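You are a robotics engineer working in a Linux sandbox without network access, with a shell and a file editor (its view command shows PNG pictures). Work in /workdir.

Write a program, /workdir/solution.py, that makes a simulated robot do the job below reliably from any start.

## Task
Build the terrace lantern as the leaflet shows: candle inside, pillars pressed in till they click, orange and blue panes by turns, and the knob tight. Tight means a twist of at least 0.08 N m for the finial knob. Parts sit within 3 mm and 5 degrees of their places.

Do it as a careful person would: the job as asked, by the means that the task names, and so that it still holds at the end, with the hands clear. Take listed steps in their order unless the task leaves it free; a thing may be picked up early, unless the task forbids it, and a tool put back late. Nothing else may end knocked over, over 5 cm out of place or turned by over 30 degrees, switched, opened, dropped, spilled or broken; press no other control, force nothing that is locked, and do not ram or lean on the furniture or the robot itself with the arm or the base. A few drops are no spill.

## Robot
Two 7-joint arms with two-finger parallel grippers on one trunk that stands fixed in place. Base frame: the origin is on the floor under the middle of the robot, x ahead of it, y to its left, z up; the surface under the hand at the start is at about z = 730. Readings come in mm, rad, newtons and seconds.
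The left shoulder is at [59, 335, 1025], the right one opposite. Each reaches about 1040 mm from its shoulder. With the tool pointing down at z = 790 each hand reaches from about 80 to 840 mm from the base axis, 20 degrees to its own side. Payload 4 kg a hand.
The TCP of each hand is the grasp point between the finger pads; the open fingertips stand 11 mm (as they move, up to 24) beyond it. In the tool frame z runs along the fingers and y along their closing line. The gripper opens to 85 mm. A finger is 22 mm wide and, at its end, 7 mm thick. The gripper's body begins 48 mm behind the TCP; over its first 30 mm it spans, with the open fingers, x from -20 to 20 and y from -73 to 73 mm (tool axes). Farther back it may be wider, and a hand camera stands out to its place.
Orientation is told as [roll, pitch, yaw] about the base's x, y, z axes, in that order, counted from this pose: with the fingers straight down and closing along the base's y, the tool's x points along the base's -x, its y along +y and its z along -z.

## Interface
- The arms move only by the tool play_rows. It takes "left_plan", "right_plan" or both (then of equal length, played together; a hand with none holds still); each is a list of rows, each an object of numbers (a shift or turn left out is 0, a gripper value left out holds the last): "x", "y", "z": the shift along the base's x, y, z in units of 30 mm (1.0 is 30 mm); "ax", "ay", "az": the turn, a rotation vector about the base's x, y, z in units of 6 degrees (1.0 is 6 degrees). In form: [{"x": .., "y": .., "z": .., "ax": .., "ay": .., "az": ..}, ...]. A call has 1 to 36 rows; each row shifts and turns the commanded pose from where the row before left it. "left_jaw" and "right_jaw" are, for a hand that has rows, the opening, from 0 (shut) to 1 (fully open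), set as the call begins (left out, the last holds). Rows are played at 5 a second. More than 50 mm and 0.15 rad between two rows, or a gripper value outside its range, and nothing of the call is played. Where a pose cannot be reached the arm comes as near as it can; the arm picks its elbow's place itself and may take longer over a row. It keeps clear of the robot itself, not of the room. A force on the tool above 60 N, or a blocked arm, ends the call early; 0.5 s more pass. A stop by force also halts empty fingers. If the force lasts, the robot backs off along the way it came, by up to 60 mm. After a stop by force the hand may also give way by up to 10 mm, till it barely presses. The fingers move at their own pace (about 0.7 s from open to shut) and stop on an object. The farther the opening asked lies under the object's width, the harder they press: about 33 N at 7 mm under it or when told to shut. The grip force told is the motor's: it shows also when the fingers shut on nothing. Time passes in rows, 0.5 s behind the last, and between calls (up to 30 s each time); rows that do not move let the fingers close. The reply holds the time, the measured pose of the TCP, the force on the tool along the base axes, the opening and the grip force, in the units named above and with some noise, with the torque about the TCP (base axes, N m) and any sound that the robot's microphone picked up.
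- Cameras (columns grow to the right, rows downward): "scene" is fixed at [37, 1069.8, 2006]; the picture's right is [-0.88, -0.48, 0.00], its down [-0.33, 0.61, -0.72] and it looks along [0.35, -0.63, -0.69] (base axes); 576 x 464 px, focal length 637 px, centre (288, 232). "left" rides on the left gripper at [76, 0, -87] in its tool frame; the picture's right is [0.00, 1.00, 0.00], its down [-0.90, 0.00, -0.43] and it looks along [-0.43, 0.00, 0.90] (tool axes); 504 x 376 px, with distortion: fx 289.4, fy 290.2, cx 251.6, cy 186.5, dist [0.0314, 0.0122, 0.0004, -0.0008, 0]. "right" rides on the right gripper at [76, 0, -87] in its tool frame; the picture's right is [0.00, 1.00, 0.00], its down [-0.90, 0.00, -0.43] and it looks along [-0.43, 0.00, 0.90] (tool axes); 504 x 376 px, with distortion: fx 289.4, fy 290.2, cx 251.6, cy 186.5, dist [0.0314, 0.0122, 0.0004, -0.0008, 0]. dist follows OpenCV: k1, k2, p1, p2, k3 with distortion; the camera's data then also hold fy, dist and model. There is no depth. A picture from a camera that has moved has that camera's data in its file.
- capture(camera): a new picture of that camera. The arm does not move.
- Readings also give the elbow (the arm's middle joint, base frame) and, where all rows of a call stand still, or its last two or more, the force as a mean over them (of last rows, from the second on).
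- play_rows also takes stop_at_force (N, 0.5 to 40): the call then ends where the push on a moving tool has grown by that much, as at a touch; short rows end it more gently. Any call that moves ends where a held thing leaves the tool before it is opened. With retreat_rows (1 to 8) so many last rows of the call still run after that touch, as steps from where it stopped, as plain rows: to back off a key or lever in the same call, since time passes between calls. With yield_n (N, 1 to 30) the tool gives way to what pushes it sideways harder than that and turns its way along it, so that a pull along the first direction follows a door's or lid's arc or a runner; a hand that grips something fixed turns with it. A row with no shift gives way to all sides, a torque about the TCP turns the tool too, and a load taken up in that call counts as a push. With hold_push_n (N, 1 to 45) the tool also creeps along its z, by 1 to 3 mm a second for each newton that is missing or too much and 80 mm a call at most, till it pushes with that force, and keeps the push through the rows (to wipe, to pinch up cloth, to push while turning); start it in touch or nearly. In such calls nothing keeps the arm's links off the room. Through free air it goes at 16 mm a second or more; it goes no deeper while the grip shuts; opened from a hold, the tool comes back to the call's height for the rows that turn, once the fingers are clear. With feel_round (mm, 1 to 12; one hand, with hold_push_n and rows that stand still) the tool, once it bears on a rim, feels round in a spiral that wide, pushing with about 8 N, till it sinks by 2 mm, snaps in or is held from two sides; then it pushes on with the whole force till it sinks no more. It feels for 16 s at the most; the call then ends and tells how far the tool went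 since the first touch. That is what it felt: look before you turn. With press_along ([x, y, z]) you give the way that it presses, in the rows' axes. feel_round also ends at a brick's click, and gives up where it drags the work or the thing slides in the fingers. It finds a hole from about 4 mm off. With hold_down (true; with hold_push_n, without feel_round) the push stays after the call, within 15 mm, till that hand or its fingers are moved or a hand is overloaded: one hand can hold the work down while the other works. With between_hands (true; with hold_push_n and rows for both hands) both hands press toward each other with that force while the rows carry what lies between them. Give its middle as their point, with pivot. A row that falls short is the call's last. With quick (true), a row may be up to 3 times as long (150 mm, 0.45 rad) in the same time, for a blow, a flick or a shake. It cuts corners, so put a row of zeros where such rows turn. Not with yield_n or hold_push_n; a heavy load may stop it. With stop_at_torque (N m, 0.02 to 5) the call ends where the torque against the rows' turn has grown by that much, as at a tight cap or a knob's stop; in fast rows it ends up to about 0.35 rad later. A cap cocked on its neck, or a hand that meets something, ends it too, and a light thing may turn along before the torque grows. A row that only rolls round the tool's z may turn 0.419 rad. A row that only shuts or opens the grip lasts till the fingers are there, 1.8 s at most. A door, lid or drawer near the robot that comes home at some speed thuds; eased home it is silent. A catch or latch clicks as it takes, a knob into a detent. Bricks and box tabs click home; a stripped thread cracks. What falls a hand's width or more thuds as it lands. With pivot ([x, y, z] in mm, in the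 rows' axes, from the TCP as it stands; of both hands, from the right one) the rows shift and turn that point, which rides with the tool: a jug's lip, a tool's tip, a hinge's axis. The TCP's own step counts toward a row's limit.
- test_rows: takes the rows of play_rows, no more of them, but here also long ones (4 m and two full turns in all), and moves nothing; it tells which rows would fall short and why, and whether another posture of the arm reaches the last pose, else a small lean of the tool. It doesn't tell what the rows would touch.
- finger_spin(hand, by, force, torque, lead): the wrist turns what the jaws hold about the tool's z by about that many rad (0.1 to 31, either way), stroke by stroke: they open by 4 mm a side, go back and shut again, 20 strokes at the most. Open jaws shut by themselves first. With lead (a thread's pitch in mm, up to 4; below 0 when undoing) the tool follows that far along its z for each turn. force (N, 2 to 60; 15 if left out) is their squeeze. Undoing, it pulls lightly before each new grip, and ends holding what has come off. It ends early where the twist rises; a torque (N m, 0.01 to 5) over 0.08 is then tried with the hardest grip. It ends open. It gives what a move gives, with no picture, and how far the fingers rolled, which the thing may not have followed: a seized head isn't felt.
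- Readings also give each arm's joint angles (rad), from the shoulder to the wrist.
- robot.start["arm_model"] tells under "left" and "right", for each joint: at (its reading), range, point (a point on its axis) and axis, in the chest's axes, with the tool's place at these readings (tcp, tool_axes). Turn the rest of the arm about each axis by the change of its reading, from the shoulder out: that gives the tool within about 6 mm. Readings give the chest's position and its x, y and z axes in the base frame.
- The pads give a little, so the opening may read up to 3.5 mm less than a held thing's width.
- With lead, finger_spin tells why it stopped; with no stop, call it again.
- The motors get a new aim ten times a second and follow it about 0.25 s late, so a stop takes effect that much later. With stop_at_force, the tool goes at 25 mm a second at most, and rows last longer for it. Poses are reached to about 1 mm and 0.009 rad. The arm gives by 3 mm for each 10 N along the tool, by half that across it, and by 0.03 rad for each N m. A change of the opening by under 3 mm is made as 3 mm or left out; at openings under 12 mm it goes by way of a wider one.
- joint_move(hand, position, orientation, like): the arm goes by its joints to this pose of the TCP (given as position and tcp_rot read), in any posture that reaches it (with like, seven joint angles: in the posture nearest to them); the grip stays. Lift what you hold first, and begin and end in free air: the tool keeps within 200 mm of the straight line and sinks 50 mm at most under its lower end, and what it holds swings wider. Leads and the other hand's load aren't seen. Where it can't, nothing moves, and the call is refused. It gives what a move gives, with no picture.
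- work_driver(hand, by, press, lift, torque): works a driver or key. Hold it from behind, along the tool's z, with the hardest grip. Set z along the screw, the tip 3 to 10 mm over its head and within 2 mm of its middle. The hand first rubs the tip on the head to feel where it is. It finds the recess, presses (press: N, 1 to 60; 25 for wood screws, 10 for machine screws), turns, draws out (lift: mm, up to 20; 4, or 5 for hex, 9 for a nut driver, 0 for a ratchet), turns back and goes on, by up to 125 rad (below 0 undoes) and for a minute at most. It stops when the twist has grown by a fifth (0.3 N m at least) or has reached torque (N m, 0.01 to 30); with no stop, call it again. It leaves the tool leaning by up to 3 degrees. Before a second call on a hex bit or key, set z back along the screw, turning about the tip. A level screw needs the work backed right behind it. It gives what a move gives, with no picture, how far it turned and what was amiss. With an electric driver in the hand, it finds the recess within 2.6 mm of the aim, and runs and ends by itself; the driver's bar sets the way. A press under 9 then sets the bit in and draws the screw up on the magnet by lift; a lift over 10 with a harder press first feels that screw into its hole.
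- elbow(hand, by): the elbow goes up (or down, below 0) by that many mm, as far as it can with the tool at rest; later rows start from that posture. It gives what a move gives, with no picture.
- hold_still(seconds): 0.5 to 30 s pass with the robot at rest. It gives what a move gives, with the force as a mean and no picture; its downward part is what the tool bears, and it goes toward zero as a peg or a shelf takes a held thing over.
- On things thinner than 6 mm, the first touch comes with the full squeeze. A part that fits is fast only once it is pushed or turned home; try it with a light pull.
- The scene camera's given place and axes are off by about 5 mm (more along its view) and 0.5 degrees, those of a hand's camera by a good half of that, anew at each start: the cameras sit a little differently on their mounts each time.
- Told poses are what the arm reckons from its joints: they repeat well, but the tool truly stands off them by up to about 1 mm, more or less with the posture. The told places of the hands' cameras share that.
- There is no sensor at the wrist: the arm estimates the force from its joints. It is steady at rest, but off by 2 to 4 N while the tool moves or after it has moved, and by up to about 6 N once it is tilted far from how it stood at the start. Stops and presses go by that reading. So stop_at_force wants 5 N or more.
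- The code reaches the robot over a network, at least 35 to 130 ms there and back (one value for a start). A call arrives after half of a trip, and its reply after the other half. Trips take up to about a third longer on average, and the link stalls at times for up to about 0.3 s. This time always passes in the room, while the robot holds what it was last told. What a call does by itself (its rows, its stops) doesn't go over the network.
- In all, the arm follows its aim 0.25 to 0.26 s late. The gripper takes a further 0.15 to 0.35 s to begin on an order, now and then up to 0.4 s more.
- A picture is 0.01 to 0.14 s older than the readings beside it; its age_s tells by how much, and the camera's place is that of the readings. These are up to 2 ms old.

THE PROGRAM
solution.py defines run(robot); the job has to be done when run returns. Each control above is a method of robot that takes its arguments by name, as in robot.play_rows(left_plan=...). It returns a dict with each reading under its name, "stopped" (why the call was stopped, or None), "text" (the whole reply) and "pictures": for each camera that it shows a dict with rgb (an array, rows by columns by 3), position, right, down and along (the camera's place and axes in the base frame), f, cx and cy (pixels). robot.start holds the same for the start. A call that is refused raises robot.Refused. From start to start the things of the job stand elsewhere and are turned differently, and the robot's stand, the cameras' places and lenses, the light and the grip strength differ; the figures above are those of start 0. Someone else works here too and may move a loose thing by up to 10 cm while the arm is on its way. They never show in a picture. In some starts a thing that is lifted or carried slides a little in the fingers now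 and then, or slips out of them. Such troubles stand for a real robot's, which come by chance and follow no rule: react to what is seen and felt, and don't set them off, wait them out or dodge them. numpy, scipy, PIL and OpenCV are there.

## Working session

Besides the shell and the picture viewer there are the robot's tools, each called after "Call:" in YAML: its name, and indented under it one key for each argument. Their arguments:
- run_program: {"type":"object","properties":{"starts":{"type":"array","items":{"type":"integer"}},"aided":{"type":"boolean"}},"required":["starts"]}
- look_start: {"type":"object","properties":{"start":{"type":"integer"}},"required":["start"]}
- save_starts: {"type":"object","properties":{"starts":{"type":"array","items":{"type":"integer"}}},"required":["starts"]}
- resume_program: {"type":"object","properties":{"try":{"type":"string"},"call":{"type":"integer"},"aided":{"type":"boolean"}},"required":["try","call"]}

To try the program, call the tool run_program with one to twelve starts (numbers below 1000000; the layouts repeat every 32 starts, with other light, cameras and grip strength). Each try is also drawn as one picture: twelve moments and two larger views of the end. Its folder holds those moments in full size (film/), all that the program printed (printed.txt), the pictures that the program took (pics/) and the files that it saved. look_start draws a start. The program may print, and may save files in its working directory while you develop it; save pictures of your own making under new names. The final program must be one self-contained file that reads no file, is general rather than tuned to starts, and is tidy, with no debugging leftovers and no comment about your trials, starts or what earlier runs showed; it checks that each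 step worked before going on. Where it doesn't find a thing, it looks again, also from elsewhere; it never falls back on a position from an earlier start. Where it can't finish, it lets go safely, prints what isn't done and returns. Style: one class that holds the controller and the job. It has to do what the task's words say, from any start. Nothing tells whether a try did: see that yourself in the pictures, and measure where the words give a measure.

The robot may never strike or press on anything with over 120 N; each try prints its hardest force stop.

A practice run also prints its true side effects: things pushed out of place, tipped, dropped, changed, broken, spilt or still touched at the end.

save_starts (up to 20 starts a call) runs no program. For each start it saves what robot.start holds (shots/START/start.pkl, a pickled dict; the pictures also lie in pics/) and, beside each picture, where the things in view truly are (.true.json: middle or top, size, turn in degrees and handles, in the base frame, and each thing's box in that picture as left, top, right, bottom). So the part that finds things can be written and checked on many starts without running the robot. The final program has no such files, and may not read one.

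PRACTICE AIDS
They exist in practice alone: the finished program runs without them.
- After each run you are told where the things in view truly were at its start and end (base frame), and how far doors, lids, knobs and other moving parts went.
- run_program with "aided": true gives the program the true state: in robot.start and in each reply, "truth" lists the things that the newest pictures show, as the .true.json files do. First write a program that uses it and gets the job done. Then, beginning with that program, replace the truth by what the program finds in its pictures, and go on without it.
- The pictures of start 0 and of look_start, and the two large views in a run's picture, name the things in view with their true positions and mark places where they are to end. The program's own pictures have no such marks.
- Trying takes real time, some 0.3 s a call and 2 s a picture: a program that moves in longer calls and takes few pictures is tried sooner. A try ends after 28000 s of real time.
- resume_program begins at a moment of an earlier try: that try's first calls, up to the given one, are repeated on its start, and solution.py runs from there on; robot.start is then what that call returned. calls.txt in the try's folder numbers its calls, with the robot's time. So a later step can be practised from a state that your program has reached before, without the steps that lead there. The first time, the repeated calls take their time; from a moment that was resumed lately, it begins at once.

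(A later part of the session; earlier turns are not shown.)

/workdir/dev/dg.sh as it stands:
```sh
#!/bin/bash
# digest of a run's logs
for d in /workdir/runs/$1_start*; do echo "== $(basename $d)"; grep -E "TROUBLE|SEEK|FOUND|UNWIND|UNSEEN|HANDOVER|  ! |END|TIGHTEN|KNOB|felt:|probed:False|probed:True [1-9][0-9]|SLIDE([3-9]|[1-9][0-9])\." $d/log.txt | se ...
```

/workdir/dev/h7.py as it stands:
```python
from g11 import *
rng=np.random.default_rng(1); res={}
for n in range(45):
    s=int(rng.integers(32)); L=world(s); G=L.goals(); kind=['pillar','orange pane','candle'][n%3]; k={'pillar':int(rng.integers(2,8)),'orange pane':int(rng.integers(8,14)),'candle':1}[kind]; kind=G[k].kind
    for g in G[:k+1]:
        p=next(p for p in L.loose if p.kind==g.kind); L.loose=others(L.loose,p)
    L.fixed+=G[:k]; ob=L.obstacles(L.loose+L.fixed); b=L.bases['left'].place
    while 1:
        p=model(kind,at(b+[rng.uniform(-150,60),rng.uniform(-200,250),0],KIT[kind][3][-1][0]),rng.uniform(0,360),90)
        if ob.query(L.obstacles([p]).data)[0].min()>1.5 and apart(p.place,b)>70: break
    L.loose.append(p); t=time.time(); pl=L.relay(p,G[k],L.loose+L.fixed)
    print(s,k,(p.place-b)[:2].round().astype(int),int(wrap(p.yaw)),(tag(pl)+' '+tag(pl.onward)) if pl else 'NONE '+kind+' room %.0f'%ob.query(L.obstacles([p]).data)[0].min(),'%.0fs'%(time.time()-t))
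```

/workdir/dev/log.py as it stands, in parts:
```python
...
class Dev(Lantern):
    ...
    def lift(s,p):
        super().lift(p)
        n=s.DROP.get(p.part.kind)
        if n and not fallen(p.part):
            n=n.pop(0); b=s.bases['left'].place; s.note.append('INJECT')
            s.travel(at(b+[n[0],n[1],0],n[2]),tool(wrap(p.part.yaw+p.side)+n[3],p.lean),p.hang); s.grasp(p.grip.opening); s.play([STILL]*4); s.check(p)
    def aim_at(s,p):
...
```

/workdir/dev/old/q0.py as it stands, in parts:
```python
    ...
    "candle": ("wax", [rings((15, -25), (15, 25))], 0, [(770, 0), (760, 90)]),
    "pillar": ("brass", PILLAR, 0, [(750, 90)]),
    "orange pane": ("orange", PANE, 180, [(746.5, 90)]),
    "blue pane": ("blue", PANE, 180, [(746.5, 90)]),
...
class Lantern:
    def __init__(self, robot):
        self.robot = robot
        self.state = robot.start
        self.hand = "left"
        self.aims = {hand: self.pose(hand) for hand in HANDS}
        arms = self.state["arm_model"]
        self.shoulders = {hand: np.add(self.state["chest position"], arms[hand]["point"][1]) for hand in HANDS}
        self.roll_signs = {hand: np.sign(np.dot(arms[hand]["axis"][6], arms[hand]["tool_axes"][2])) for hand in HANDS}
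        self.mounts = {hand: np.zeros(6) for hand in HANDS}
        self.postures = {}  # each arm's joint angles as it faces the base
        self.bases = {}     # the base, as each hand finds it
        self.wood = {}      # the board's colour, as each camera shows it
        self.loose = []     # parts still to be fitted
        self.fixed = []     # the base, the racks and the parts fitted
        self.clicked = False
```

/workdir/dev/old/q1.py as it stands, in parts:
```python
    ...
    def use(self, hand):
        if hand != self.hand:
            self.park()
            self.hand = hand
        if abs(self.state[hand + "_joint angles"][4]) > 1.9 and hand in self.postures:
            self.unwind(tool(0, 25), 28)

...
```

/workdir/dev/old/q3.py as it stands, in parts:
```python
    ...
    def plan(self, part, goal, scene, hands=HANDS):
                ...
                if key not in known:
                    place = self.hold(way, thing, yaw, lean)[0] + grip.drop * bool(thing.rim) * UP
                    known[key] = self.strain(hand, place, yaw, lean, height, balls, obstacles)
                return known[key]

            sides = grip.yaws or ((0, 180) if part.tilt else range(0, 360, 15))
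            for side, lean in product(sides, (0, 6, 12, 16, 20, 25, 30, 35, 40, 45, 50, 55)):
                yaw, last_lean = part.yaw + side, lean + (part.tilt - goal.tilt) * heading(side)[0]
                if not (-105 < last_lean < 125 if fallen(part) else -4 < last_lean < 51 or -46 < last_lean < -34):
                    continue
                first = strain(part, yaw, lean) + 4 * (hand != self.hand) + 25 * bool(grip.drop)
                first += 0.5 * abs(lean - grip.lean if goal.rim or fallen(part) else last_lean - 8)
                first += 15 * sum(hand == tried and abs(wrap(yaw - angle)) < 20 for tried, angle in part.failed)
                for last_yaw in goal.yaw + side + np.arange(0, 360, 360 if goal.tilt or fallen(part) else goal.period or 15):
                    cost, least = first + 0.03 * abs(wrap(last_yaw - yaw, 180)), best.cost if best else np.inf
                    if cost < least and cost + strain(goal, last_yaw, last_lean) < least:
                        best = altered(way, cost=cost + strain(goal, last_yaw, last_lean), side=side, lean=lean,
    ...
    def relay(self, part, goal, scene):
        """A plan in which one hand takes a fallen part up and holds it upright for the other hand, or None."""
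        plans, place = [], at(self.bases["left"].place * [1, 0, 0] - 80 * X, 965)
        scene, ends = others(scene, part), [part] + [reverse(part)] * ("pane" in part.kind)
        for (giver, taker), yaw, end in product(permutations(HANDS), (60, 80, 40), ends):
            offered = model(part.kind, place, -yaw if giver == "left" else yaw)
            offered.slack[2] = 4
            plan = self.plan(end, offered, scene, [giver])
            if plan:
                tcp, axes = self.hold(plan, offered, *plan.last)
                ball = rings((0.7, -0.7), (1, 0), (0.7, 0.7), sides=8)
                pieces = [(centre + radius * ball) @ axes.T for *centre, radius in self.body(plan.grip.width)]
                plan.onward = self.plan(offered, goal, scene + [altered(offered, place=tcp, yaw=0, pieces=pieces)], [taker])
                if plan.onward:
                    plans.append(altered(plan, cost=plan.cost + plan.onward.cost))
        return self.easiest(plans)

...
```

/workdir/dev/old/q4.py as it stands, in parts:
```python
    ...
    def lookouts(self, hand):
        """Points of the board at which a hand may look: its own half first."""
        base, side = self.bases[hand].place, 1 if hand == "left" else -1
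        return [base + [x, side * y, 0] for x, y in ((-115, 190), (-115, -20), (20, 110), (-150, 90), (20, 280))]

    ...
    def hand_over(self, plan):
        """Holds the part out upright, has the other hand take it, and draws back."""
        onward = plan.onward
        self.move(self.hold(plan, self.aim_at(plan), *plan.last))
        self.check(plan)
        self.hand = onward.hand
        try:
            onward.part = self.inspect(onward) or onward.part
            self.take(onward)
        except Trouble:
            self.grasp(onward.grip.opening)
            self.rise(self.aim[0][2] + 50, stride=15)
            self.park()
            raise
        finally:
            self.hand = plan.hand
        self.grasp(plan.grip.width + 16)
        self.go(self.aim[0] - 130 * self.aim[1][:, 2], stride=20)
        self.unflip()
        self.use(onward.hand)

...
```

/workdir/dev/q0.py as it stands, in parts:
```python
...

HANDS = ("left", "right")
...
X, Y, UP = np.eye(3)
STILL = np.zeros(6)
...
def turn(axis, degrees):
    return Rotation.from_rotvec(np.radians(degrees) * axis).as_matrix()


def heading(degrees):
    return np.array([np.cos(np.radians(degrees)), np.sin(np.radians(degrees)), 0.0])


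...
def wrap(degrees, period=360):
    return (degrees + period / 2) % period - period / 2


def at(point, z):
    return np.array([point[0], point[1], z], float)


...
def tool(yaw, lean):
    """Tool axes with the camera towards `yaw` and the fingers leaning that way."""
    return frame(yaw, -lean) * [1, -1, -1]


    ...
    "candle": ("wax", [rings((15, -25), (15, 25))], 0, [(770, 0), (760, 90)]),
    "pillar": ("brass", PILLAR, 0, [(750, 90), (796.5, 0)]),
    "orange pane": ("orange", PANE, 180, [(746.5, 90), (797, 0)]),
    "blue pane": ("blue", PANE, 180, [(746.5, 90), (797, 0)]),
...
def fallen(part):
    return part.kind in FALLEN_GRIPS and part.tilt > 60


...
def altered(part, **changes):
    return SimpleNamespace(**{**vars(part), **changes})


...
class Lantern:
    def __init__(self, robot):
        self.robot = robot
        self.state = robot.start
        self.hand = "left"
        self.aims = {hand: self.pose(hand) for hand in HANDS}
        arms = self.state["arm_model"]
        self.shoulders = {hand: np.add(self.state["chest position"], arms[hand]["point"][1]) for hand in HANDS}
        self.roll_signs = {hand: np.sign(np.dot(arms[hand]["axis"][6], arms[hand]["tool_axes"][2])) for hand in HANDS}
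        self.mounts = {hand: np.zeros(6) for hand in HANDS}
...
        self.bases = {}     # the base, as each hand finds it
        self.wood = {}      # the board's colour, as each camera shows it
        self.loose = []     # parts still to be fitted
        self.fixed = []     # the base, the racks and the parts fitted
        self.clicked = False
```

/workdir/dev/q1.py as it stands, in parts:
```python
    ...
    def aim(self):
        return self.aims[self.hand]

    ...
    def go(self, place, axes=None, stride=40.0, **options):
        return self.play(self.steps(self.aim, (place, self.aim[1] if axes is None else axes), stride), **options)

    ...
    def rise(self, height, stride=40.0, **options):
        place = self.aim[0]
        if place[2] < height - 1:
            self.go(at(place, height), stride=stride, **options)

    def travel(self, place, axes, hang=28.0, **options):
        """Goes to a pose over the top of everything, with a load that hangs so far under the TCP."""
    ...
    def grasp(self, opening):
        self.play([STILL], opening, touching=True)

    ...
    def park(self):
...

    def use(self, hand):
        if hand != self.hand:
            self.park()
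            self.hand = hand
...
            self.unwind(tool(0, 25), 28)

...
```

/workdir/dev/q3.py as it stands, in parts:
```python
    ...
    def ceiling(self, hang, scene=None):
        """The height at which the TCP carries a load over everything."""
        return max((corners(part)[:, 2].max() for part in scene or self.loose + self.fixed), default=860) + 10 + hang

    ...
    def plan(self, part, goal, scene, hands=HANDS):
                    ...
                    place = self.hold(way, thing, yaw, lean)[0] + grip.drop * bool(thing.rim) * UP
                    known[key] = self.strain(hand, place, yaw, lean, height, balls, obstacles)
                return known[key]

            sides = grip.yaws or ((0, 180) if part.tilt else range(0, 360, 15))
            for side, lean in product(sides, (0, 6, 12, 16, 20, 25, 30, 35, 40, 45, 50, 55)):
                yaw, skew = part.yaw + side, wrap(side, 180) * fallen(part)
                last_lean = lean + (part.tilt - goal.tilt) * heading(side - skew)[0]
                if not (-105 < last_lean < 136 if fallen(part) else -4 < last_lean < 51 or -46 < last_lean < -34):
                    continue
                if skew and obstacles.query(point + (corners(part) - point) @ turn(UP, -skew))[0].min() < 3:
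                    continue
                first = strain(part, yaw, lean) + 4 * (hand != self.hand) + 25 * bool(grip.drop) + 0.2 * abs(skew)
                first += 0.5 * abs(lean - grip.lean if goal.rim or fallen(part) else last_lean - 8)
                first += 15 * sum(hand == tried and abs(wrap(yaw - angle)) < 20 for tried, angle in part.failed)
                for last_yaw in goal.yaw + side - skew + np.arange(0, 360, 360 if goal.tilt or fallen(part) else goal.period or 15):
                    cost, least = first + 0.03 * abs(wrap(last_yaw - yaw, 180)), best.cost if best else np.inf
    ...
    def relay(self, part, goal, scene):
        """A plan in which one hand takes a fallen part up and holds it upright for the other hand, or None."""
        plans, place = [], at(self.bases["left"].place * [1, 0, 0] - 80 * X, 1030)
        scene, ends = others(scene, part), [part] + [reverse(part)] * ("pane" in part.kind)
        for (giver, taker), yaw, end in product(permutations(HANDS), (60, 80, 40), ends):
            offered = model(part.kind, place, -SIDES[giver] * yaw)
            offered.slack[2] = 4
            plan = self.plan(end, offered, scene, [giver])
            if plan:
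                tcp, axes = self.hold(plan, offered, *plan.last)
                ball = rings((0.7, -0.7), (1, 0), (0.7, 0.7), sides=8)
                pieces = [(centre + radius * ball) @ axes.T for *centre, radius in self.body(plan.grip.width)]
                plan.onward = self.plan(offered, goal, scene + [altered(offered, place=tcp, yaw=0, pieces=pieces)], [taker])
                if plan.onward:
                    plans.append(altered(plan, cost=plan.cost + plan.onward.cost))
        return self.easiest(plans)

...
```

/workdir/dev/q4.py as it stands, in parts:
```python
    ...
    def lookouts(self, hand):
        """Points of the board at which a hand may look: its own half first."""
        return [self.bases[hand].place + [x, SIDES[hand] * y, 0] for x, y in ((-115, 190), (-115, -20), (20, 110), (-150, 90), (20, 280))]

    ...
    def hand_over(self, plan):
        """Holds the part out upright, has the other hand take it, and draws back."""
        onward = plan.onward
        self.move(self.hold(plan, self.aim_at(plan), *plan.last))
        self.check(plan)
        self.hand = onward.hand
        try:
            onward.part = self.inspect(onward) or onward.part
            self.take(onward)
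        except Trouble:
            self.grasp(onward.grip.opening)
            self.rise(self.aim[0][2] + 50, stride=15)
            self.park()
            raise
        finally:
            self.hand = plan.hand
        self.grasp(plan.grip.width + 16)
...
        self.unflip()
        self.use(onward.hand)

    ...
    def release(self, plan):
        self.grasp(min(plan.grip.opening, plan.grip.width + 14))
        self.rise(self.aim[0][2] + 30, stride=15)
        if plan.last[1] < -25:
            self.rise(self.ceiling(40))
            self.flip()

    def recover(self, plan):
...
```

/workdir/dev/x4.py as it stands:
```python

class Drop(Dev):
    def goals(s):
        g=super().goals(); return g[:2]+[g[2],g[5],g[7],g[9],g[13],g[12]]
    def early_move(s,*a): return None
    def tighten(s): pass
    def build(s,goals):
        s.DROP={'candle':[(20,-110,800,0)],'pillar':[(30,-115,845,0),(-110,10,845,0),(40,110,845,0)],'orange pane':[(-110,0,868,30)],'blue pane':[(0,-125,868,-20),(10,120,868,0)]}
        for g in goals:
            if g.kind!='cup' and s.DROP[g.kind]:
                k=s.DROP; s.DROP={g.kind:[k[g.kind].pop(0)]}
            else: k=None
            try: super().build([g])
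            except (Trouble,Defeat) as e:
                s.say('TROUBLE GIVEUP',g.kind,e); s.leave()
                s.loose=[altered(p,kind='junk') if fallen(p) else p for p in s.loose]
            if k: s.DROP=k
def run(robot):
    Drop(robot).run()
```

```bash
cd /workdir/dev && ./dg.sh 024 330
```

```text
== 024_start1
120   SEEK candle [ 712.5 -120.3  799.9] #19
126   FOUND [ 714. -120.  770.] y0 t0 s1.00
126 TROUBLE cand l-15/20>-30/20 #17 d[ 0.2 -1.5] s0.78 gap30.0/25N INJECT RECOVER gap50.8 at[ 712. -120.  800.] #18 UNSEEN the candle is not in the fingers
176   SEEK pillar [ 723.4 -125.7  845.3] #24
236 TROUBLE pill l-45/25>-30/25 #22 d[ 0.9 -1.1] s0.96 gap9.6/25N INJECT RECOVER gap30.4 at[ 723. -126.  845.] #23 UNSEEN the pillar is not to be seen
236 TROUBLE GIVEUP pillar the pillar is not to be seen
269   SEEK pillar [ 5.828e+02 -5.000e-01  8.444e+02] #45
274   FOUND [629.  37. 750.] y402 t90 s0.97
274 TROUBLE pill r15/20>30/20 #43 d[-0.4 -0.6] s0.77 gap9.6/25N INJECT RECOVER gap29.6 at[583.  -0. 844.] #44 UNSEEN the pillar is not in the fingers
311     ! r [512.  -84.6 938.7] ['right hand out of reach, approached as far as the arm can: row 7 (row 7: joint 4 at its end (1 is at the shoul']
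313     ! r [512.6 -85.7 938.8] ['right hand out of reach, approached as far as the arm can: row 1 (row 1: joint 4 at its end (1 is at the shoul']
328 ~pill r42/0>40/90 #47 d[-0.  -0.1] s0.85 gap10.0/25N HANDOVER l-35/25>-30/25 #48 UNSEEN gap9.6/24N at[-0.   0.2  0.3]  F16:2c end[ 0.3  0.5 -1.5]
332     ! l [ 593.6 -102.8  893.6] ['stopped in row 8 (left hand): the arm was blocked (hand on the other arm)
335     ! l [ 580.3 -115.2  897.3] ['stopped in row 2 (left hand): the arm was blocked (hand on the other arm)
336   UNWIND
360     ! l [ 564.2 -145.4  905.3] ['stopped in row 4 (right hand): the arm was blocked (hand on the other arm)
362   UNWIND
372 TROUBLE pill l-45/20>-30/20 #49 d[ 0.4 -0.8] s0.68 gap29.6/0N RECOVER gap29.6 at[ 563. -145.  881.] #50 d[-0.1  0.2] s0.69 something is in the way to the pillar
377   UNWIND
391   SEEK pillar [ 562.84164817 -204.9646589   799.5       ] #52
414   UNWIND
417     ! l [ 468.4 -103.2  910.2] ['stopped in row 7 (right hand): the arm was blocked (hand on the other arm)
432     ! r [457.4 -39.3 855.6] ['right hand out of reach, approached as far as the arm can: row 1 (row 1: joint 4 at its end (1 is at the shoul']
433     ! r [457.4 -39.3 855.6] ['right hand out of reach, approached as far as the arm can: row 1 (row 1: joint 4 at its end (1 is at the shoul']
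434     ! r [457.4 -39.3 855.6] ['right hand out of reach, approached as far as the arm can: row 1 (row 1: joint 4 at its end (1 is at the shoul']
435     ! r [457.4 -39.3 855.6] ['right hand out of reach, approached as far as the arm can: row 1 (row 1: joint 4 at its end (1 is at the shoul']
435   UNWIND
436     ! r [457.4 -39.3 855.6] ['right hand out of reach, approached as far as the arm can: row 1 (row 1: joint 4 at its end (1 is at the shoul']
436     ! r [457.4 -39.3 855.6] ['right hand out of reach, approached as far as the arm can: row 1 (row 1: joint 4 at its end (1 is at the shoul']
500 TROUBLE pill l-45/20>-30/20 #51 UNSEEN the pillar is not to be seen
500 TROUBLE GIVEUP pillar the pillar is not to be seen
529   SEEK orange pane [583.  -10.5 867.5] #82
579 TROUBLE oran r1/25>30/25 #80 d[-0.   0.5] s0.98 gap2.8/20N INJECT RECOVER gap22.0 at[583. -10. 868.] #81 UNSEEN the orange pane is not to be seen
579 TROUBLE GIVEUP orange pane the orange pane is not to be seen
606   SEEK blue pane [ 692.8 -135.4  868.3] #97
651 TROUBLE blue l0/25>-90/25 #95 d[ 0.4 -0.5] s1.00 gap2.8/20N INJECT RECOVER gap22.0 at[ 693. -135.  868.] #96 UNSEEN the blue pane is not to be seen
651 TROUBLE GIVEUP blue pane the blue pane is not to be seen
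680   SEEK blue pane [703.4 109.5 868.3] #112
730 TROUBLE blue r2/30>30/30 #110 d[-0.   0.6] s0.96 gap3.2/20N INJECT RECOVER gap22.0 at[703. 110. 868.] #111 UNSEEN the blue pane is not to be seen
730 TROUBLE GIVEUP blue pane the blue pane is not to be seen
736 END cpu 55
== 024_start136
122   SEEK candle [763.3 -20.9 799.5] #19
128   FOUND [766. -22. 770.] y0 t0 s0.91
128 TROUBLE cand l0/20>-15/20 #17 d[-1.8 -0.1] s0.83 gap30.0/44N INJECT RECOVER gap50.3 at[763. -21. 800.] #18 UNSEEN the candle is not in the fingers
177   SEEK pillar [773.1 -25.1 844.7] #24
246 TROUBLE pill l-30/20>-15/20 #22 d[ 0.6 -0.1] s0.71 gap10.0/44N INJECT RECOVER gap30.3 at[773. -25. 845.] #23 UNSEEN the pillar is not to be seen
246 TROUBLE GIVEUP pillar the pillar is not to be seen
279   SEEK pillar [632.7  99.2 845.2] #47
284   FOUND [610.  51. 750.] y242 t90 s0.98
284 TROUBLE pill r30/25>30/25 #45 d[0.8 0.6] s0.86 gap10.0/44N INJECT RECOVER gap30.3 at[633.  99. 845.] #46 UNSEEN the pillar is not in the fingers
346     ! l [737.9  41.6 826.8] ["left joints allow a turn about the tool's z of: [3.316, -4.363]", 'the left tool went since the first touch: [0.3, 5.0, -11.7]', 'stopped in row 2 (left hand): it sank and bears again, or is held from two sides
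352 ~pill r112/12>-140/-78 #49 d[-0.5 -0.3] s0.88 gap9.6/45N HANDOVER l-35/35>-45/35 flip #50 d[-3.9  0.5] s0.91 gap10.0/45N flip at[-0.1  0.2  8.6] #51 SLIDE-0.8 RIM[-0.1  0.2  8.6] felt:True  F16:19c end[ 0.6  2.8 -4.7]
378   SEEK pillar [783.2 199.2 844.8] #54
383   FOUND [724. 165. 741.] y531 t94 s0.93
383 TROUBLE pill l-30/20>-30/20 #52 d[ 0.1 -0.6] s0.64 gap10.0/45N INJECT RECOVER gap30.3 at[783. 199. 845.] #53 UNSEEN the pillar is not in the fingers
442   SEEK orange pane [633.   90.  867.9] #59
486 TROUBLE oran l1/20>30/20 #57 d[-0.6  1.4] s0.97 gap3.0/39N INJECT RECOVER gap21.8 at[633.  90. 868.] #58 UNSEEN the orange pane is not to be seen
486 TROUBLE GIVEUP orange pane the orange pane is not to be seen
519   SEEK blue pane [743.3 -35.3 868.5] #73
573 TROUBLE blue l-0/25>-90/25 #71 d[-1.3 -0.7] s1.00 gap3.0/40N INJECT RECOVER gap21.8 at[743. -35. 868.] #72 UNSEEN the blue pane is not to be seen
573 TROUBLE GIVEUP blue pane the blue pane is not to be seen
602   SEEK blue pane [752.6 210.  867.5] #90
606   FOUND [833. 172. 746.] y156 t90 s1.00
606 TROUBLE blue l0/35>30/35 #88 d[-1.2 -0.6] s1.00 gap3.0/39N INJECT RECOVER gap21.8 at[753. 210. 868.] #89 UNSEEN the blue pane is not in the fingers
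638 END cpu 43
```

```bash
cd /workdir/dev && python - <<'EOF'
p='q0.py'; t=open(p).read()
t=t.replace('PILLAR, 0, [(750, 90)])','PILLAR, 0, [(750, 90), (796.5, 0)])').replace('PANE, 180, [(746.5, 90)])','PANE, 180, [(746.5, 90), (797, 0)])')
t=t.replace('''        self.postures = {}  # each arm's joint angles as it faces the base
''','''        self.postures = {hand: self.state[hand + "_joint angles"] for hand in HANDS}
''') if 0 else t
open(p,'w').write(t)
p='q1.py'; t=open(p).read()
t=t.replace('''        self.postures = {}  # each arm's joint angles as it faces the base
''','''        self.postures = {hand: self.state[hand + "_joint angles"] for hand in HANDS}
''')
t=t.replace('''        self.rise(self.ceiling(40))
        self.go(np.array([430, 400 if self.hand == "left" else -400, 1010]), tool(0, 15), opening=85)
''','''        self.travel(np.array([430, 400 * SIDES[self.hand], 1010]), tool(0, 15), 40, opening=85)
''')
t=t.replace('''        if abs(self.state[hand + "_joint angles"][4]) > 1.9 and hand in self.postures:''','''        if abs(self.state[hand + "_joint angles"][4]) > 1.9:''')
open(p,'w').write(t)
p='q0.py'; t=open(p).read()
t=t.replace('''        self.postures = {}  # each arm's joint angles as it faces the base
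''','''        self.postures = {hand: self.state[hand + "_joint angles"] for hand in HANDS}
''')
t=t.replace('HANDS = ("left", "right")\n','HANDS = ("left", "right")\nSIDES = {"left": 1, "right": -1}\n')
open(p,'w').write(t)
p='q4.py'; t=open(p).read()
t=t.replace('''        base, side = self.bases[hand].place, 1 if hand == "left" else -1
        return [base + [x, side * y, 0] for x, y in''','''        return [self.bases[hand].place + [x, SIDES[hand] * y, 0] for x, y in''')
t=t.replace('''        self.go(self.aim[0] - 130 * self.aim[1][:, 2], stride=20)
''','''        self.go(self.aim[0] - 40 * self.aim[1][:, 2], stride=20)
        self.go(self.aim[0] + 130 * SIDES[self.hand] * Y)
''')
open(p,'w').write(t)
p='q3.py'; t=open(p).read()
t=t.replace("- 80 * X, 965)","- 80 * X, 1030)").replace('-yaw if giver == "left" else yaw)','-SIDES[giver] * yaw)').replace("-105 < last_lean < 125","-105 < last_lean < 136")
open(p,'w').write(t)
EOF
grep -n "postures" q*.py | cut -c1-140; python h7.py 2>&1 | cut -c1-130
```

```text
q0.py:197:        self.postures = {hand: self.state[hand + "_joint angles"] for hand in HANDS}
q1.py:88:                                               like=self.postures[self.hand])
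q4.py:24:                self.postures[self.hand] = self.state[self.hand + "_joint angles"]
15 5 [-61 172] 147 ~pil:l-33/0>120/-90(24) pil:r45/45>75(21) 4s
30 11 [-144  139] -166 ~blu:r14/25>60/115(45) blu:l-30/35>-30(5) 7s
26 1 [-86   4] 48 ~can:r48/0>40/90(23) can:l-35/45>-45(17) 3s
25 4 [-107  -82] -89 ~pil:r90/0>-120/-90(19) pil:l-30/30>-15(11) 4s
1 10 [ 56 233] -99 NONE orange pane room 101 2s
15 1 [-142   38] 165 ~can:r-35/0>-120/-90(20) can:l-30/20>-30(1) 2s
11 2 [29 67] 93 ~pil:l-61/16>100/-74(48) pil:r10/50>15(31) 3s
20 13 [-119  169] -114 NONE blue pane room 27 6s
24 1 [  18 -114] 29 ~can:r29/0>40/90(20) can:l-35/35>-45(13) 2s
6 3 [ 31 194] 169 ~pil:l-10/6>120/-84(29) pil:r30/40>45(23) 3s
19 13 [-14 124] -59 NONE blue pane room 8 4s
0 1 [ 24 198] -122 ~can:l58/0>100/-90(17) can:r25/25>30(8) 3s
8 3 [  23 -126] 135 ~pil:r5/20>-120/-70(70) pil:l-15/50>-15(41) 3s
24 9 [  -5 -120] 142 NONE orange pane room 26 6s
16 1 [-90 -59] 112 ~can:r-47/0>-120/-90(25) can:l-30/30>-30(6) 3s
8 7 [ 54 149] -75 ~pil:l-25/16>-80/106(63) pil:r10/45>60(36) 4s
22 12 [ 43 110] -179 ~blu:l0/12>-60/102(30) blu:r30/35>30(18) 4s
19 1 [-44 153] 106 NONE candle room 9 1s
28 6 [-119  234] 144 ~pil:l-35/12>140/-78(52) pil:r50/50>75(32) 2s
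16 9 [  28 -144] -95 NONE orange pane room 21 4s
22 1 [55 81] -110 ~can:l50/25>100/-65(52) can:r10/45>0(21) 2s
12 5 [-85 -22] -21 ~pil:l-21/6>-40/96(24) pil:r35/45>45(19) 4s
30 8 [-146   22] -10 NONE orange pane room 38 7s
31 1 [ 60 -82] -54 ~can:l-34/20>-60/110(53) can:r45/50>60(23) 2s
6 5 [-144    1] 133 ~pil:l-46/0>120/-90(8) pil:r30/25>30(7) 4s
25 10 [-123 -100] -157 ~ora:r22/0>40/90(30) ora:l-50/50>-30(25) 6s
4 1 [-23 188] -96 ~can:l-116/12>-60/102(33) can:r30/25>30(10) 2s
25 2 [-134  233] -165 NONE pillar room 4 1s
17 8 [ -22 -185] 67 NONE orange pane room 31 4s
16 1 [-118   30] 51 ~can:r52/6>40/96(23) can:l-35/40>-45(13) 3s
22 6 [-122 -179] 62 ~pil:l-92/20>100/-70(48) pil:r70/45>60(28) 4s
8 9 [ 50 158] -118 NONE orange pane room 42 3s
20 1 [ 6 93] -141 NONE candle room 2 3s
30 4 [-60 108] 56 ~pil:r31/30>60/120(82) pil:l-30/30>0(21) 4s
8 8 [-133 -103] 149 NONE orange pane room 30 7s
0 1 [ 52 139] 121 ~can:l-58/12>120/-78(26) can:r30/35>45(16) 2s
31 2 [-125 -149] 167 ~pil:r-12/6>-120/-84(33) pil:l-30/40>-30(17) 3s
12 8 [ 20 154] -30 NONE orange pane room 46 5s
1 1 [53 91] -19 ~can:l-19/12>-60/102(24) can:r30/30>30(13) 2s
22 2 [   9 -171] 59 ~pil:r60/0>40/90(26) pil:l-50/50>-45(18) 3s
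29 10 [-29 235] 164 ~ora:l-15/0>-80/90(44) ora:r10/50>-30(38) 4s
17 1 [-138  -26] -158 ~can:r42/12>-120/-78(26) can:l-30/30>-30(11) 3s
18 5 [-66 226] -126 ~pil:l54/0>120/-90(15) pil:r30/20>15(7) 3s
8 11 [-136 -177] 76 ~blu:r76/0>-120/-90(12) blu:l-30/30>-30(5) 7s
29 1 [-149  -35] 21 ~can:l-159/0>120/-90(22) can:r30/25>45(10) 3s
```

```bash
cd /workdir/dev && python - <<'EOF'
p='log.py'; t=open(p).read()
t=t.replace("s.travel(at(b+[n[0],n[1],0],n[2]),tool(wrap(p.part.yaw+p.side)+n[3],p.lean),p.hang); s.grasp(p.grip.opening)","y=wrap(p.part.yaw+p.side)+n[3]; s.travel(at(b+[n[0],n[1],0],n[2]),turn(heading(y),n[4])@tool(y,p.lean),p.hang); s.grasp(p.grip.opening)")
open(p,'w').write(t)
p='x4.py'; t=open(p).read()
a=t.index("        s.DROP={'candle'"); b=t.index("        for g in goals:")
t=t[:a]+"        s.DROP={'candle':[(20,-130,805,0,35)],'pillar':[(60,-120,835,0,0),(-110,10,835,0,-15),(60,130,835,0,12)],'orange pane':[(-60,-135,868,70,15)],'blue pane':[(-115,-10,868,-30,-15),(40,150,868,40,15)]}\n"+t[b:]
t=t.replace("s.loose=[altered(p,kind='junk') if fallen(p) else p for p in s.loose]","pass")
open(p,'w').write(t)
EOF
cat q0.py q1.py q2.py q3.py q4.py log.py x4.py > ../solution.py; python -m py_compile ../solution.py
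```

```text
(no output)
```

Call:
run_program:
  starts: [1,136]
  aided: true

```text
start 1: the program ran to its end; ended at 1906 s after 676 calls; force stops 0; side effects: none; picture: runs/025_start1/film.png
truly, at the start (base frame, mm): candle cup middle [699.0, 190.0, 756.0], turned -90.0 degrees; candle middle [699.0, 265.0, 770.0], turned -90.0 degrees; orange glass pane middle [589.0, 280.0, 797.0], turned 0.0 degrees; blue glass pane middle [589.0, 204.0, 797.0], turned 0.0 degrees; orange glass pane middle [589.0, 242.0, 797.0], turned 0.0 degrees; blue glass pane middle [589.0, 166.0, 797.0], turned 0.0 degrees; orange glass pane middle [589.0, 128.0, 797.0], turned 0.0 degrees; blue glass pane middle [589.0, 90.0, 797.0], turned 0.0 degrees; lantern roof middle [734.0, -225.0, 786.0], turned -90.0 degrees; copper cowl middle [521.0, -99.0, 749.0], turned 0.0 degrees; lantern pillar middle [564.0, -145.0, 799.0], turned -90.0 degrees; lantern pillar middle [564.0, -205.0, 799.0], turned -90.0 degrees; lantern pillar middle [564.0, -265.0, 799.0], turned -90.0 degrees; lantern pillar middle [624.0, -145.0, 799.0], turned -90.0 degrees; lantern pillar middle [624.0, -205.0, 799.0], turned -90.0 degrees; lantern pillar middle [624.0, -265.0, 799.0], turned -90.0 degrees
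truly, at the end (base frame, mm): candle cup middle [693.0, -10.0, 760.0], turned -75.0 degrees; blue glass pane middle [589.0, 204.0, 797.0], turned 0.0 degrees; orange glass pane middle [589.0, 242.0, 797.0], turned 0.0 degrees; blue glass pane middle [589.0, 166.0, 797.0], turned 0.0 degrees; orange glass pane middle [678.0, -96.0, 750.0], turned -98.0 degrees; blue glass pane middle [578.0, -18.0, 748.0], turned -67.0 degrees; lantern roof middle [734.0, -226.0, 786.0], turned -90.0 degrees; copper cowl middle [521.0, -99.0, 749.0], turned 0.0 degrees; lantern pillar middle [744.0, -39.0, 804.0], turned -74.0 degrees; lantern pillar middle [564.0, -265.0, 799.0], turned -90.0 degrees; lantern pillar middle [643.0, 19.0, 804.0], turned -28.0 degrees; lantern pillar middle [624.0, -205.0, 799.0], turned -90.0 degrees; lantern pillar middle [624.0, -265.0, 799.0], turned -90.0 degrees; finial knob middle [593.0, -54.0, 757.0], turned 15.0 degrees

start 136: the program ran to its end; ended at 730 s after 418 calls; force stops 0; side effects: none; picture: runs/025_start136/film.png
truly, at the start (base frame, mm): candle cup middle [571.0, 251.0, 756.0], turned -35.0 degrees; candle middle [826.0, 395.0, 770.0], turned -69.0 degrees; orange glass pane middle [639.0, 380.0, 797.0], turned 0.0 degrees; blue glass pane middle [639.0, 304.0, 797.0], turned 0.0 degrees; orange glass pane middle [639.0, 342.0, 797.0], turned 0.0 degrees; blue glass pane middle [639.0, 266.0, 797.0], turned 0.0 degrees; orange glass pane middle [639.0, 228.0, 797.0], turned 0.0 degrees; blue glass pane middle [639.0, 190.0, 797.0], turned 0.0 degrees; lantern roof middle [795.0, -127.0, 786.0], turned 2.0 degrees; copper cowl middle [749.0, 215.0, 749.0], turned -90.0 degrees; lantern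 pillar middle [614.0, -45.0, 799.0], turned -90.0 degrees; lantern pillar middle [614.0, -105.0, 799.0], turned -90.0 degrees; lantern pillar middle [614.0, -165.0, 799.0], turned -90.0 degrees; lantern pillar middle [674.0, -45.0, 799.0], turned -90.0 degrees; lantern pillar middle [674.0, -105.0, 799.0], turned -90.0 degrees; lantern pillar middle [674.0, -165.0, 799.0], turned -90.0 degrees
truly, at the end (base frame, mm): candle cup middle [745.0, 89.0, 760.0], turned -20.0 degrees; candle middle [745.0, 89.0, 778.0], turned -113.0 degrees; orange glass pane middle [638.0, 442.0, 746.0], turned 0.0 degrees; blue glass pane middle [814.0, 221.0, 746.0], turned 44.0 degrees; orange glass pane middle [639.0, 342.0, 797.0], turned 0.0 degrees; blue glass pane middle [694.0, 88.0, 801.0], turned -90.0 degrees; orange glass pane middle [719.0, 133.0, 801.0], turned 31.0 degrees; blue glass pane middle [649.0, 105.0, 749.0], turned -30.0 degrees; lantern roof middle [795.0, -127.0, 786.0], turned 2.0 degrees; copper cowl middle [749.0, 215.0, 749.0], turned -90.0 degrees; lantern pillar middle [794.0, 119.0, 804.0], turned -77.0 degrees; lantern pillar middle [694.0, 60.0, 804.0], turned -90.0 degrees; lantern pillar middle [614.0, -165.0, 799.0], turned -90.0 degrees; lantern pillar middle [674.0, -45.0, 799.0], turned -90.0 degrees; lantern pillar middle [745.0, 32.0, 804.0], turned 174.0 degrees; lantern pillar middle [674.0, -165.0, 799.0], turned -90.0 degrees
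```

```bash
cd /workdir/dev && ./dg.sh 025 300 | sed -E 's/TROUBLE (....) .* INJECT.*/DROP \1/'
```

```text
== 025_start1
107     ! l [710.  -67.9 925.7] ['left hand out of reach, approached as far as the arm can: row 10 (row 10: joint 4 at its end (1 is at the shou']
108     ! l [708.9 -69.9 925.9] ['left hand out of reach, approached as far as the arm can: row 1 (row 1: joint 4 at its end (1 is at the should']
109     ! l [708.1 -71.9 925.8] ['left hand out of reach, approached as far as the arm can: row 1 (row 1: joint 4 at its end (1 is at the should']
110     ! l [707.4 -74.5 925.1] ['left hand out of reach, approached as far as the arm can: row 1 (row 1: joint 4 at its end (1 is at the should']
110   UNWIND
122     ! l [684.3 -74.7 937.4] ['left hand out of reach, approached as far as the arm can: row 11 (row 11: joint 4 at its end (1 is at the shou']
123     ! l [684.8 -76.1 936.4] ['left hand out of reach, approached as far as the arm can: row 1 (row 1: joint 4 at its end (1 is at the should']
124     ! l [685.3 -78.2 936.3] ['left hand out of reach, approached as far as the arm can: row 1 (row 1: joint 4 at its end (1 is at the should']
125     ! l [685.6 -80.7 934.9] ['left hand out of reach, approached as far as the arm can: row 1 (row 1: joint 4 at its end (1 is at the should']
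138 DROP cand
180     ! l [ 744.2 -134.4  977. ] ['left hand out of reach, approached as far as the arm can: row 4 (row 4: joint 4 at its end (1 is at the should']
181     ! l [ 745.7 -132.1  976.6] ['left hand out of reach, approached as far as the arm can: row 1 (row 1: joint 4 at its end (1 is at the should']
183     ! l [ 747.5 -131.3  978. ] ['left hand out of reach, approached as far as the arm can: row 1 (row 1: joint 4 at its end (1 is at the should']
184     ! l [ 748.3 -130.1  976.8] ['left hand out of reach, approached as far as the arm can: row 1 (row 1: joint 4 at its end (1 is at the should']
184   UNWIND
196     ! l [ 749.  -126.4  980.6] ['left hand out of reach, approached as far as the arm can: row 12 (row 12: joint 4 at its end (1 is at the shou']
197     ! l [ 749.5 -126.6  977.8] ['left hand out of reach, approached as far as the arm can: row 1 (row 1: joint 4 at its end (1 is at the should']
198     ! l [ 749.6 -127.1  977.6] ['left hand out of reach, approached as far as the arm can: row 1 (row 1: joint 4 at its end (1 is at the should']
199     ! l [ 750.1 -128.1  977.2] ['left hand out of reach, approached as far as the arm can: row 1 (row 1: joint 4 at its end (1 is at the should']
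211 DROP pill
267   SEEK pillar [ 5.833e+02 -1.000e-01  8.348e+02] #25
271   FOUND [624.  15. 750.] y66 t90 s0.97
271 DROP pill
332 ~pill l-114/0>120/-90 #27 d[1.1 0.1] s0.87 gap9.6/25N HANDOVER r45/45>75/45 flip #28 UNSEEN gap10.0/24N flip at[ 0.5  0.1 -1. ]  F16:2c end[ 0.4  0.7 -2.2]
351     ! r [739.8  96.7 981.8] ['right hand out of reach, approached as far as the arm can: row 8 (row 8: joint 4 at its end (1 is at the shoul']
352     ! r [740.6  98.8 981.3] ['right hand out of reach, approached as far as the arm can: row 1 (row 1: joint 4 at its end (1 is at the shoul']
353     ! r [740.9 101.4 981.2] ['right hand out of reach, approached as far as the arm can: row 1 (row 1: joint 4 at its end (1 is at the shoul']
354     ! r [741.5 102.1 981.1] ['right hand out of reach, approached as far as the arm can: row 1 (row 1: joint 4 at its end (1 is at the shoul']
354   UNWIND
355     ! r [739.8 102.  990.9] ['heard: thud', 'stopped in row 1 (right hand): the held thing left the tool
360   SEEK pillar [739.8 102.  990.9] #31
366   FOUND [651. 117. 750.] y239 t90 s0.96
366 DROP pill
371   UNWIND
372     ! l [ 444.3  383.7 1003.7] ['left hand out of reach, approached as far as the arm can: row 2 (row 2: joint 5, 7 at its end (1 is at the sho']
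442 ~pill l59/0>120/-90 #33 d[ 1.  -0.2] s0.84 gap10.0/25N HANDOVER r60/50>90/50 flip #34 UNSEEN gap10.0/25N flip at[-0.3 -0.   1.6]  F16:2c end[0.3 0.6 0.3]
469   SEEK orange pane [ 633.4 -145.1  868. ] #37
474   FOUND [678. -95. 746.] y172 t90 s0.97
474 DROP oran
480   UNWIND
481     ! l [ 443.3  384.9 1004.2] ['left hand out of reach, approached as far as the arm can: row 2 (row 2: joint 5, 7 at its end (1 is at the sho']
525 oran l1/20>30/20 #39 d[0.2 2.4] s0.97 gap2.8/20N at[-0.1  0.4 16. ] #40 SLIDE1.8 RIM[-0.1  0.4 16. ] probed:True 10s end[-1.  -0.4  0.2]
546   SEEK blue pane [577.9 -20.  868. ] #43
550   FOUND [586. -18. 746.] y39 t90 s0.87
550 DROP blue
571 TROUBLE ~blue l-141/0>120/-90 #45 d[2.6 1.5] s0.66 gap42.0/19N RECOVER gap42.0 at[552. -48. 767.] #46 d[ 1.7 -0.3] s0.66 the blue pane is not in the fingers
590 TROUBLE ~blue l-140/0>120/-90 #47 d[0.1 0.3] s0.67 gap41.6/19N RECOVER gap41.6 at[554. -49. 767.] #48 d[ 1.3 -0.9] s0.66 the blue pane is not in the fingers
610 TROUBLE ~blue l-138/0>120/-90 #49 d[0.1 0.5] s0.67 gap40.8/19N RECOVER gap40.8 at[557. -50. 767.] #50 d[-2.2  1.9] s0.68 the blue pane is not in the fingers
632 TROUBLE ~blue l-140/0>120/-90 #51 d[ 0.4 -0.1] s0.68 gap41.6/20N RECOVER gap41.6 at[553. -47. 767.] #52 d[ 1.2 -0.6] s0.67 the blue pane is not in the fingers
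652 TROUBLE ~blue l-139/0>120/-90 #53 d[-0.4 -0.1] s0.67 gap41.6/19N RECOVER gap41.6 at[556. -48. 767.] #54 d[ 1.1 -0.8] s0.66 the blue pane is not in the fingers
662     ! l [575.7 -29.5 893.2] ['left hand out of reach, approached as far as the arm can: row 17 (row 17: joint 7 at its end (1 is at the shou']
662     ! l [575.4 -29.  893.3] ['left hand out of reach, approached as far as the arm can: row 1 (row 1: joint 7 at its end (1 is at the should']
663     ! l [575.9 -28.  893.4] ['left hand out of reach, approached as far as the arm can: row 1 (row 1: joint 7 at its end (1 is at the should']
664     ! l [574.9 -27.7 892.4] ['left hand out of reach, approached as far as the arm can: row 1 (row 1: joint 7 at its end (1 is at the should']
664   UNWIND
665     ! l [574.7 -25.7 899.4] ['left hand out of reach, approached as far as the arm can: row 1 (row 1: joint 7 at its end (1 is at the should']
691     ! l [588.3 -19.1 770.6] ['stopped in row 1 (left hand): the held thing left the tool
698 TROUBLE ~blue l43/16>-80/106 #55 d[-2.6 -0.8] s0.84 gap34.0/0N RECOVER gap34.0 at[588. -19. 771.] #56 d[-1.5 -0.3] s0.84 stopped in row 1 (left hand): the held thing left the tool
706     ! l [562.9 -39.4 893.5] ['left hand out of reach, approached as far as the arm can: row 20 (row 20: joint 7 at its end (1 is at the shou']
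707     ! l [561.1 -39.4 893.7] ['left hand out of reach, approached as far as the arm can: row 1 (row 1: joint 7 at its end (1 is at the should']
708     ! l [560.1 -39.7 892.7] ['left hand out of reach, approached as far as the arm can: row 1 (row 1: joint 7 at its end (1 is at the should']
708     ! l [559.4 -40.7 892.7] ['left hand out of reach, approached as far as the arm can: row 1 (row 1: joint 7 at its end (1 is at the should']
708   UNWIND
745 TROUBLE ~blue l-138/0>120/-90 #57 d[1.3 0.8] s0.66 gap42.0/19N RECOVER gap42.0 at[554. -49. 767.] #58 d[ 1.4 -0. ] s0.67 the blue pane is not in the fingers
764 TROUBLE ~blue l-137/0>120/-90 #59 d[0.1 0.3] s0.68 gap41.6/20N RECOVER gap41.6 at[555. -50. 767.] #60 d[ 0.5 -0.4] s0.66 the blue pane is not in the fingers
783 TROUBLE ~blue l-137/0>120/-90 #61 d[0.  0.4] s0.67 gap41.2/20N RECOVER gap41.2 at[557. -51. 767.] #62 d[-1.1  0.5] s0.67 the blue pane is not in the fingers
783 TROUBLE GIVEUP blue pane the blue pane is not in the fingers
812 TROUBLE ~blue l42/20>120/-70 #63 d[-2.1 -1.6] s0.84 gap41.6/20N RECOVER gap41.6 at[593. -14. 770.] #64 d[-0.1 -0.4] s0.84 the blue pane is not in the fingers
839 TROUBLE ~blue l42/20>120/-70 #65 d[-2.4 -2.1] s0.84 gap41.2/19N RECOVER gap41.2 at[593. -15. 770.] #66 d[-0.2 -0.3] s0.84 the blue pane is not in the fingers
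867 TROUBLE ~blue l42/20>120/-70 #67 d[-2.6 -2.5] s0.84 gap41.6/20N RECOVER gap41.6 at[593. -14. 770.] #68 d[ 0.7 -0.9] s0.83 the blue pane is not in the fingers
896 TROUBLE ~blue l42/20>120/-70 #69 d[-2.  -3.5] s0.85 gap40.4/18N RECOVER gap40.4 at[594. -16. 770.] #70 d[-1.8  0. ] s0.84 the blue pane is not in the fingers
931 TROUBLE ~blue l42/20>120/-70 #71 d[-4.  -3.7] s0.86 gap34.8/0N RECOVER gap34.8 at[593. -18. 770.] #72 d[ 0.7 -1.1] s0.82 the blue pane is not in the fingers
970 TROUBLE ~blue l42/20>120/-70 #73 d[-3.5 -5.1] s0.85 gap41.2/20N RECOVER gap41.2 at[593. -19. 770.] #74 d[-0.6 -0.9] s0.83 the blue pane is not in the fingers
1005     ! l [591.3 -18.9 770.6] ['stopped in row 1 (left hand): the held thing left the tool
1011 TROUBLE ~blue l42/20>120/-70 #75 d[-4.3 -6.6] s0.84 gap34.4/0N RECOVER gap34.4 at[591. -19. 771.] #76 d[ 1.8 -1. ] s0.83 stopped in row 1 (left hand): the held thing left the tool
1283 TROUBLE ~blue l42/20>120/-70 #84 d[ 4.4 -3.3] s0.63 gap35.2/8N RECOVER gap35.2 at[601. -16. 774.] #85 d[3.6 2.1] s0.62 the blue pane is not in the fingers
1329 TROUBLE ~blue l42/20>120/-70 #86 d[ 5.6 -4. ] s0.63 gap40.0/20N RECOVER gap40.0 at[601. -17. 770.] #87 d[3.6 1.8] s0.61 the blue pane is not in the fingers
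1898 TROUBLE ~blue l34/12>-60/102 #104 d[2.8 3.2] s0.73 gap54.8/0N RECOVER gap54.8 at[563. -44. 785.] #105 d[-11.8   7.4] s1.00 something is in the way to the blue pane
1898 TROUBLE GIVEUP blue pane something is in the way to the blue pane
1906 END cpu 1922
== 025_start136
112     ! l [778.3  78.7 926. ] ['left hand out of reach, approached as far as the arm can: row 9 (row 9: joint 4 at its end (1 is at the should']
114     ! l [774.5  71.3 925.2] ['left hand out of reach, approached as far as the arm can: row 1 (row 1: joint 4 at its end (1 is at the should']
115     ! l [773.1  67.1 925.3] ['left hand out of reach, approached as far as the arm can: row 1 (row 1: joint 4 at its end (1 is at the should']
116     ! l [771.6  63.4 925.1] ['left hand out of reach, approached as far as the arm can: row 1 (row 1: joint 4 at its end (1 is at the should']
116   UNWIND
126     ! l [712.9  27.4 941.1] ['left hand out of reach, approached as far as the arm can: row 8 (row 8: joint 4 at its end (1 is at the should']
127     ! l [714.3  26.1 940.4] ['left hand out of reach, approached as far as the arm can: row 1 (row 1: joint 4 at its end (1 is at the should']
128     ! l [714.5  24.3 939.2] ['left hand out of reach, approached as far as the arm can: row 1 (row 1: joint 4 at its end (1 is at the should']
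129     ! l [714.9  22.3 939.4] ['left hand out of reach, approached as far as the arm can: row 1 (row 1: joint 4 at its end (1 is at the should']
144 DROP cand
186     ! l [773.4 -33.7 977.7] ['left hand out of reach, approached as far as the arm can: row 4 (row 4: joint 4 at its end (1 is at the should']
187     ! l [775.6 -32.4 977.8] ['left hand out of reach, approached as far as the arm can: row 1 (row 1: joint 4 at its end (1 is at the should']
188     ! l [777.4 -31.2 976.6] ['left hand out of reach, approached as far as the arm can: row 1 (row 1: joint 4 at its end (1 is at the should']
189     ! l [779.5 -30.6 976.5] ['left hand out of reach, approached as far as the arm can: row 1 (row 1: joint 4 at its end (1 is at the should']
189   UNWIND
200     ! l [783.6  -9.  982.7] ['left hand out of reach, approached as far as the arm can: row 11 (row 11: joint 4 at its end (1 is at the shou']
201     ! l [785.2 -11.3 981.8] ['left hand out of reach, approached as far as the arm can: row 1 (row 1: joint 4 at its end (1 is at the should']
202     ! l [785.9 -13.4 980.3] ['left hand out of reach, approached as far as the arm can: row 1 (row 1: joint 4 at its end (1 is at the should']
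203     ! l [786.1 -15.7 980.3] ['left hand out of reach, approached as far as the arm can: row 1 (row 1: joint 4 at its end (1 is at the should']
214 DROP pill
242     ! l [790.9 122.2 831.4] ["left joints allow a turn about the tool's z of: [3.316, -3.491]", 'the left tool went since the first touch: [1.2, 3.9, -11.9]', 'stopped in row 2 (left hand): it sank and bears again, or is held from two sides
248 pill l-30/20>-15/20 #22 d[ 0.1 -0. ] s0.69 gap10.0/45N at[-0.4 -0.6 12.5] #23 SLIDE1.2 RIM[-0.4 -0.6 12.5] felt:True  F16:-1c end[ 0.7  2.7 -0.7]
278   SEEK pillar [632.3  99.5 835.4] #26
283   FOUND [652. 131. 750.] y62 t90 s0.96
283 DROP pill
344 ~pill l-118/0>120/-90 #28 d[1.9 1.5] s0.84 gap10.0/45N HANDOVER r30/45>60/45 flip #29 UNSEEN gap10.0/45N flip at[ 0.5 -0.   1.5]  F16:4c end[ 0.4 -0.1  0.3]
359     ! r [738.6  93.2 981.3] ['right hand out of reach, approached as far as the arm can: row 5 (row 5: joint 4 at its end (1 is at the shoul']
360     ! r [739.3  95.3 981.4] ['right hand out of reach, approached as far as the arm can: row 1 (row 1: joint 4 at its end (1 is at the shoul']
361     ! r [739.2  97.5 981.1] ['right hand out of reach, approached as far as the arm can: row 1 (row 1: joint 4 at its end (1 is at the shoul']
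362     ! r [740.2 100.4 980.2] ['right hand out of reach, approached as far as the arm can: row 1 (row 1: joint 4 at its end (1 is at the shoul']
362   UNWIND
375     ! r [ 732.4   90.3 1000.2] ['right hand out of reach, approached as far as the arm can: row 11 (row 11: joint 4 at its end (1 is at the sho']
376     ! r [733.6  92.4 999.2] ['right hand out of reach, approached as far as the arm can: row 1 (row 1: joint 4 at its end (1 is at the shoul']
378     ! r [734.2  94.8 998.7] ['right hand out of reach, approached as far as the arm can: row 1 (row 1: joint 4 at its end (1 is at the shoul']
379     ! r [734.9  97.5 997.7] ['right hand out of reach, approached as far as the arm can: row 1 (row 1: joint 4 at its end (1 is at the shoul']
391 DROP pill
420   UNWIND
421     ! l [ 444.4  385.1 1004.5] ['left hand out of reach, approached as far as the arm can: row 2 (row 2: joint 5, 7 at its end (1 is at the sho']
445     ! l [667.9  72.1 982.6] ['left hand out of reach, approached as far as the arm can: row 9 (row 9: joint 4, 6 at its end (1 is at the sho']
446     ! l [666.8  70.4 982.6] ['left hand out of reach, approached as far as the arm can: row 1 (row 1: joint 4, 6 at its end (1 is at the sho']
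447     ! l [666.5  68.1 981.6] ['left hand out of reach, approached as far as the arm can: row 1 (row 1: joint 4, 6 at its end (1 is at the sho']
448     ! l [666.   66.5 981.2] ['left hand out of reach, approached as far as the arm can: row 1 (row 1: joint 4, 6 at its end (1 is at the sho']
448   UNWIND
457     ! l [ 610.9  110.9 1020.3] ['left hand out of reach, approached as far as the arm can: row 5 (row 5: joint 6 at its end (1 is at the should']
458     ! l [ 611.4  108.5 1019.5] ['left hand out of reach, approached as far as the arm can: row 1 (row 1: joint 6 at its end (1 is at the should']
459     ! l [ 612.6  106.2 1017.2] ['left hand out of reach, approached as far as the arm can: row 1 (row 1: joint 6 at its end (1 is at the should']
459     ! l [ 613.4  103.8 1016.4] ['left hand out of reach, approached as far as the arm can: row 1 (row 1: joint 6 at its end (1 is at the should']
469   SEEK orange pane [ 613.4  103.8 1016.4] #35
492   FOUND [639. 440. 742.] y92 t103 s0.86
492 DROP oran
599 oran l-0/20>30/20 #42 d[-0.2  0.1] s0.96 gap3.0/40N at[-0.5  0.2  9.5] #43 SLIDE-0.9 RIM[-0.5  0.2  9.5] probed:True 71s end[ 2.1  1.  -0.2]
622   SEEK blue pane [627.7  79.6 868.2] #46
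627   FOUND [649. 103. 746.] y59 t90 s1.00
627 DROP blue
687 blue l1/25>-90/25 #48 d[-1.4 -0.1] s0.90 gap3.0/39N at[ 0.7 -0.3 15.1] #49 SLIDE1.1 RIM[ 0.7 -0.3 15.1] probed:True 34s end[ 1.6 -0.1 -0.3]
713   SEEK blue pane [782.5 239.4 867.5] #52
718   FOUND [813. 219. 746.] y314 t90 s0.99
718 DROP blue
718 TROUBLE GIVEUP blue pane there is no clear way to bring the blue pane
730 END cpu 40
```

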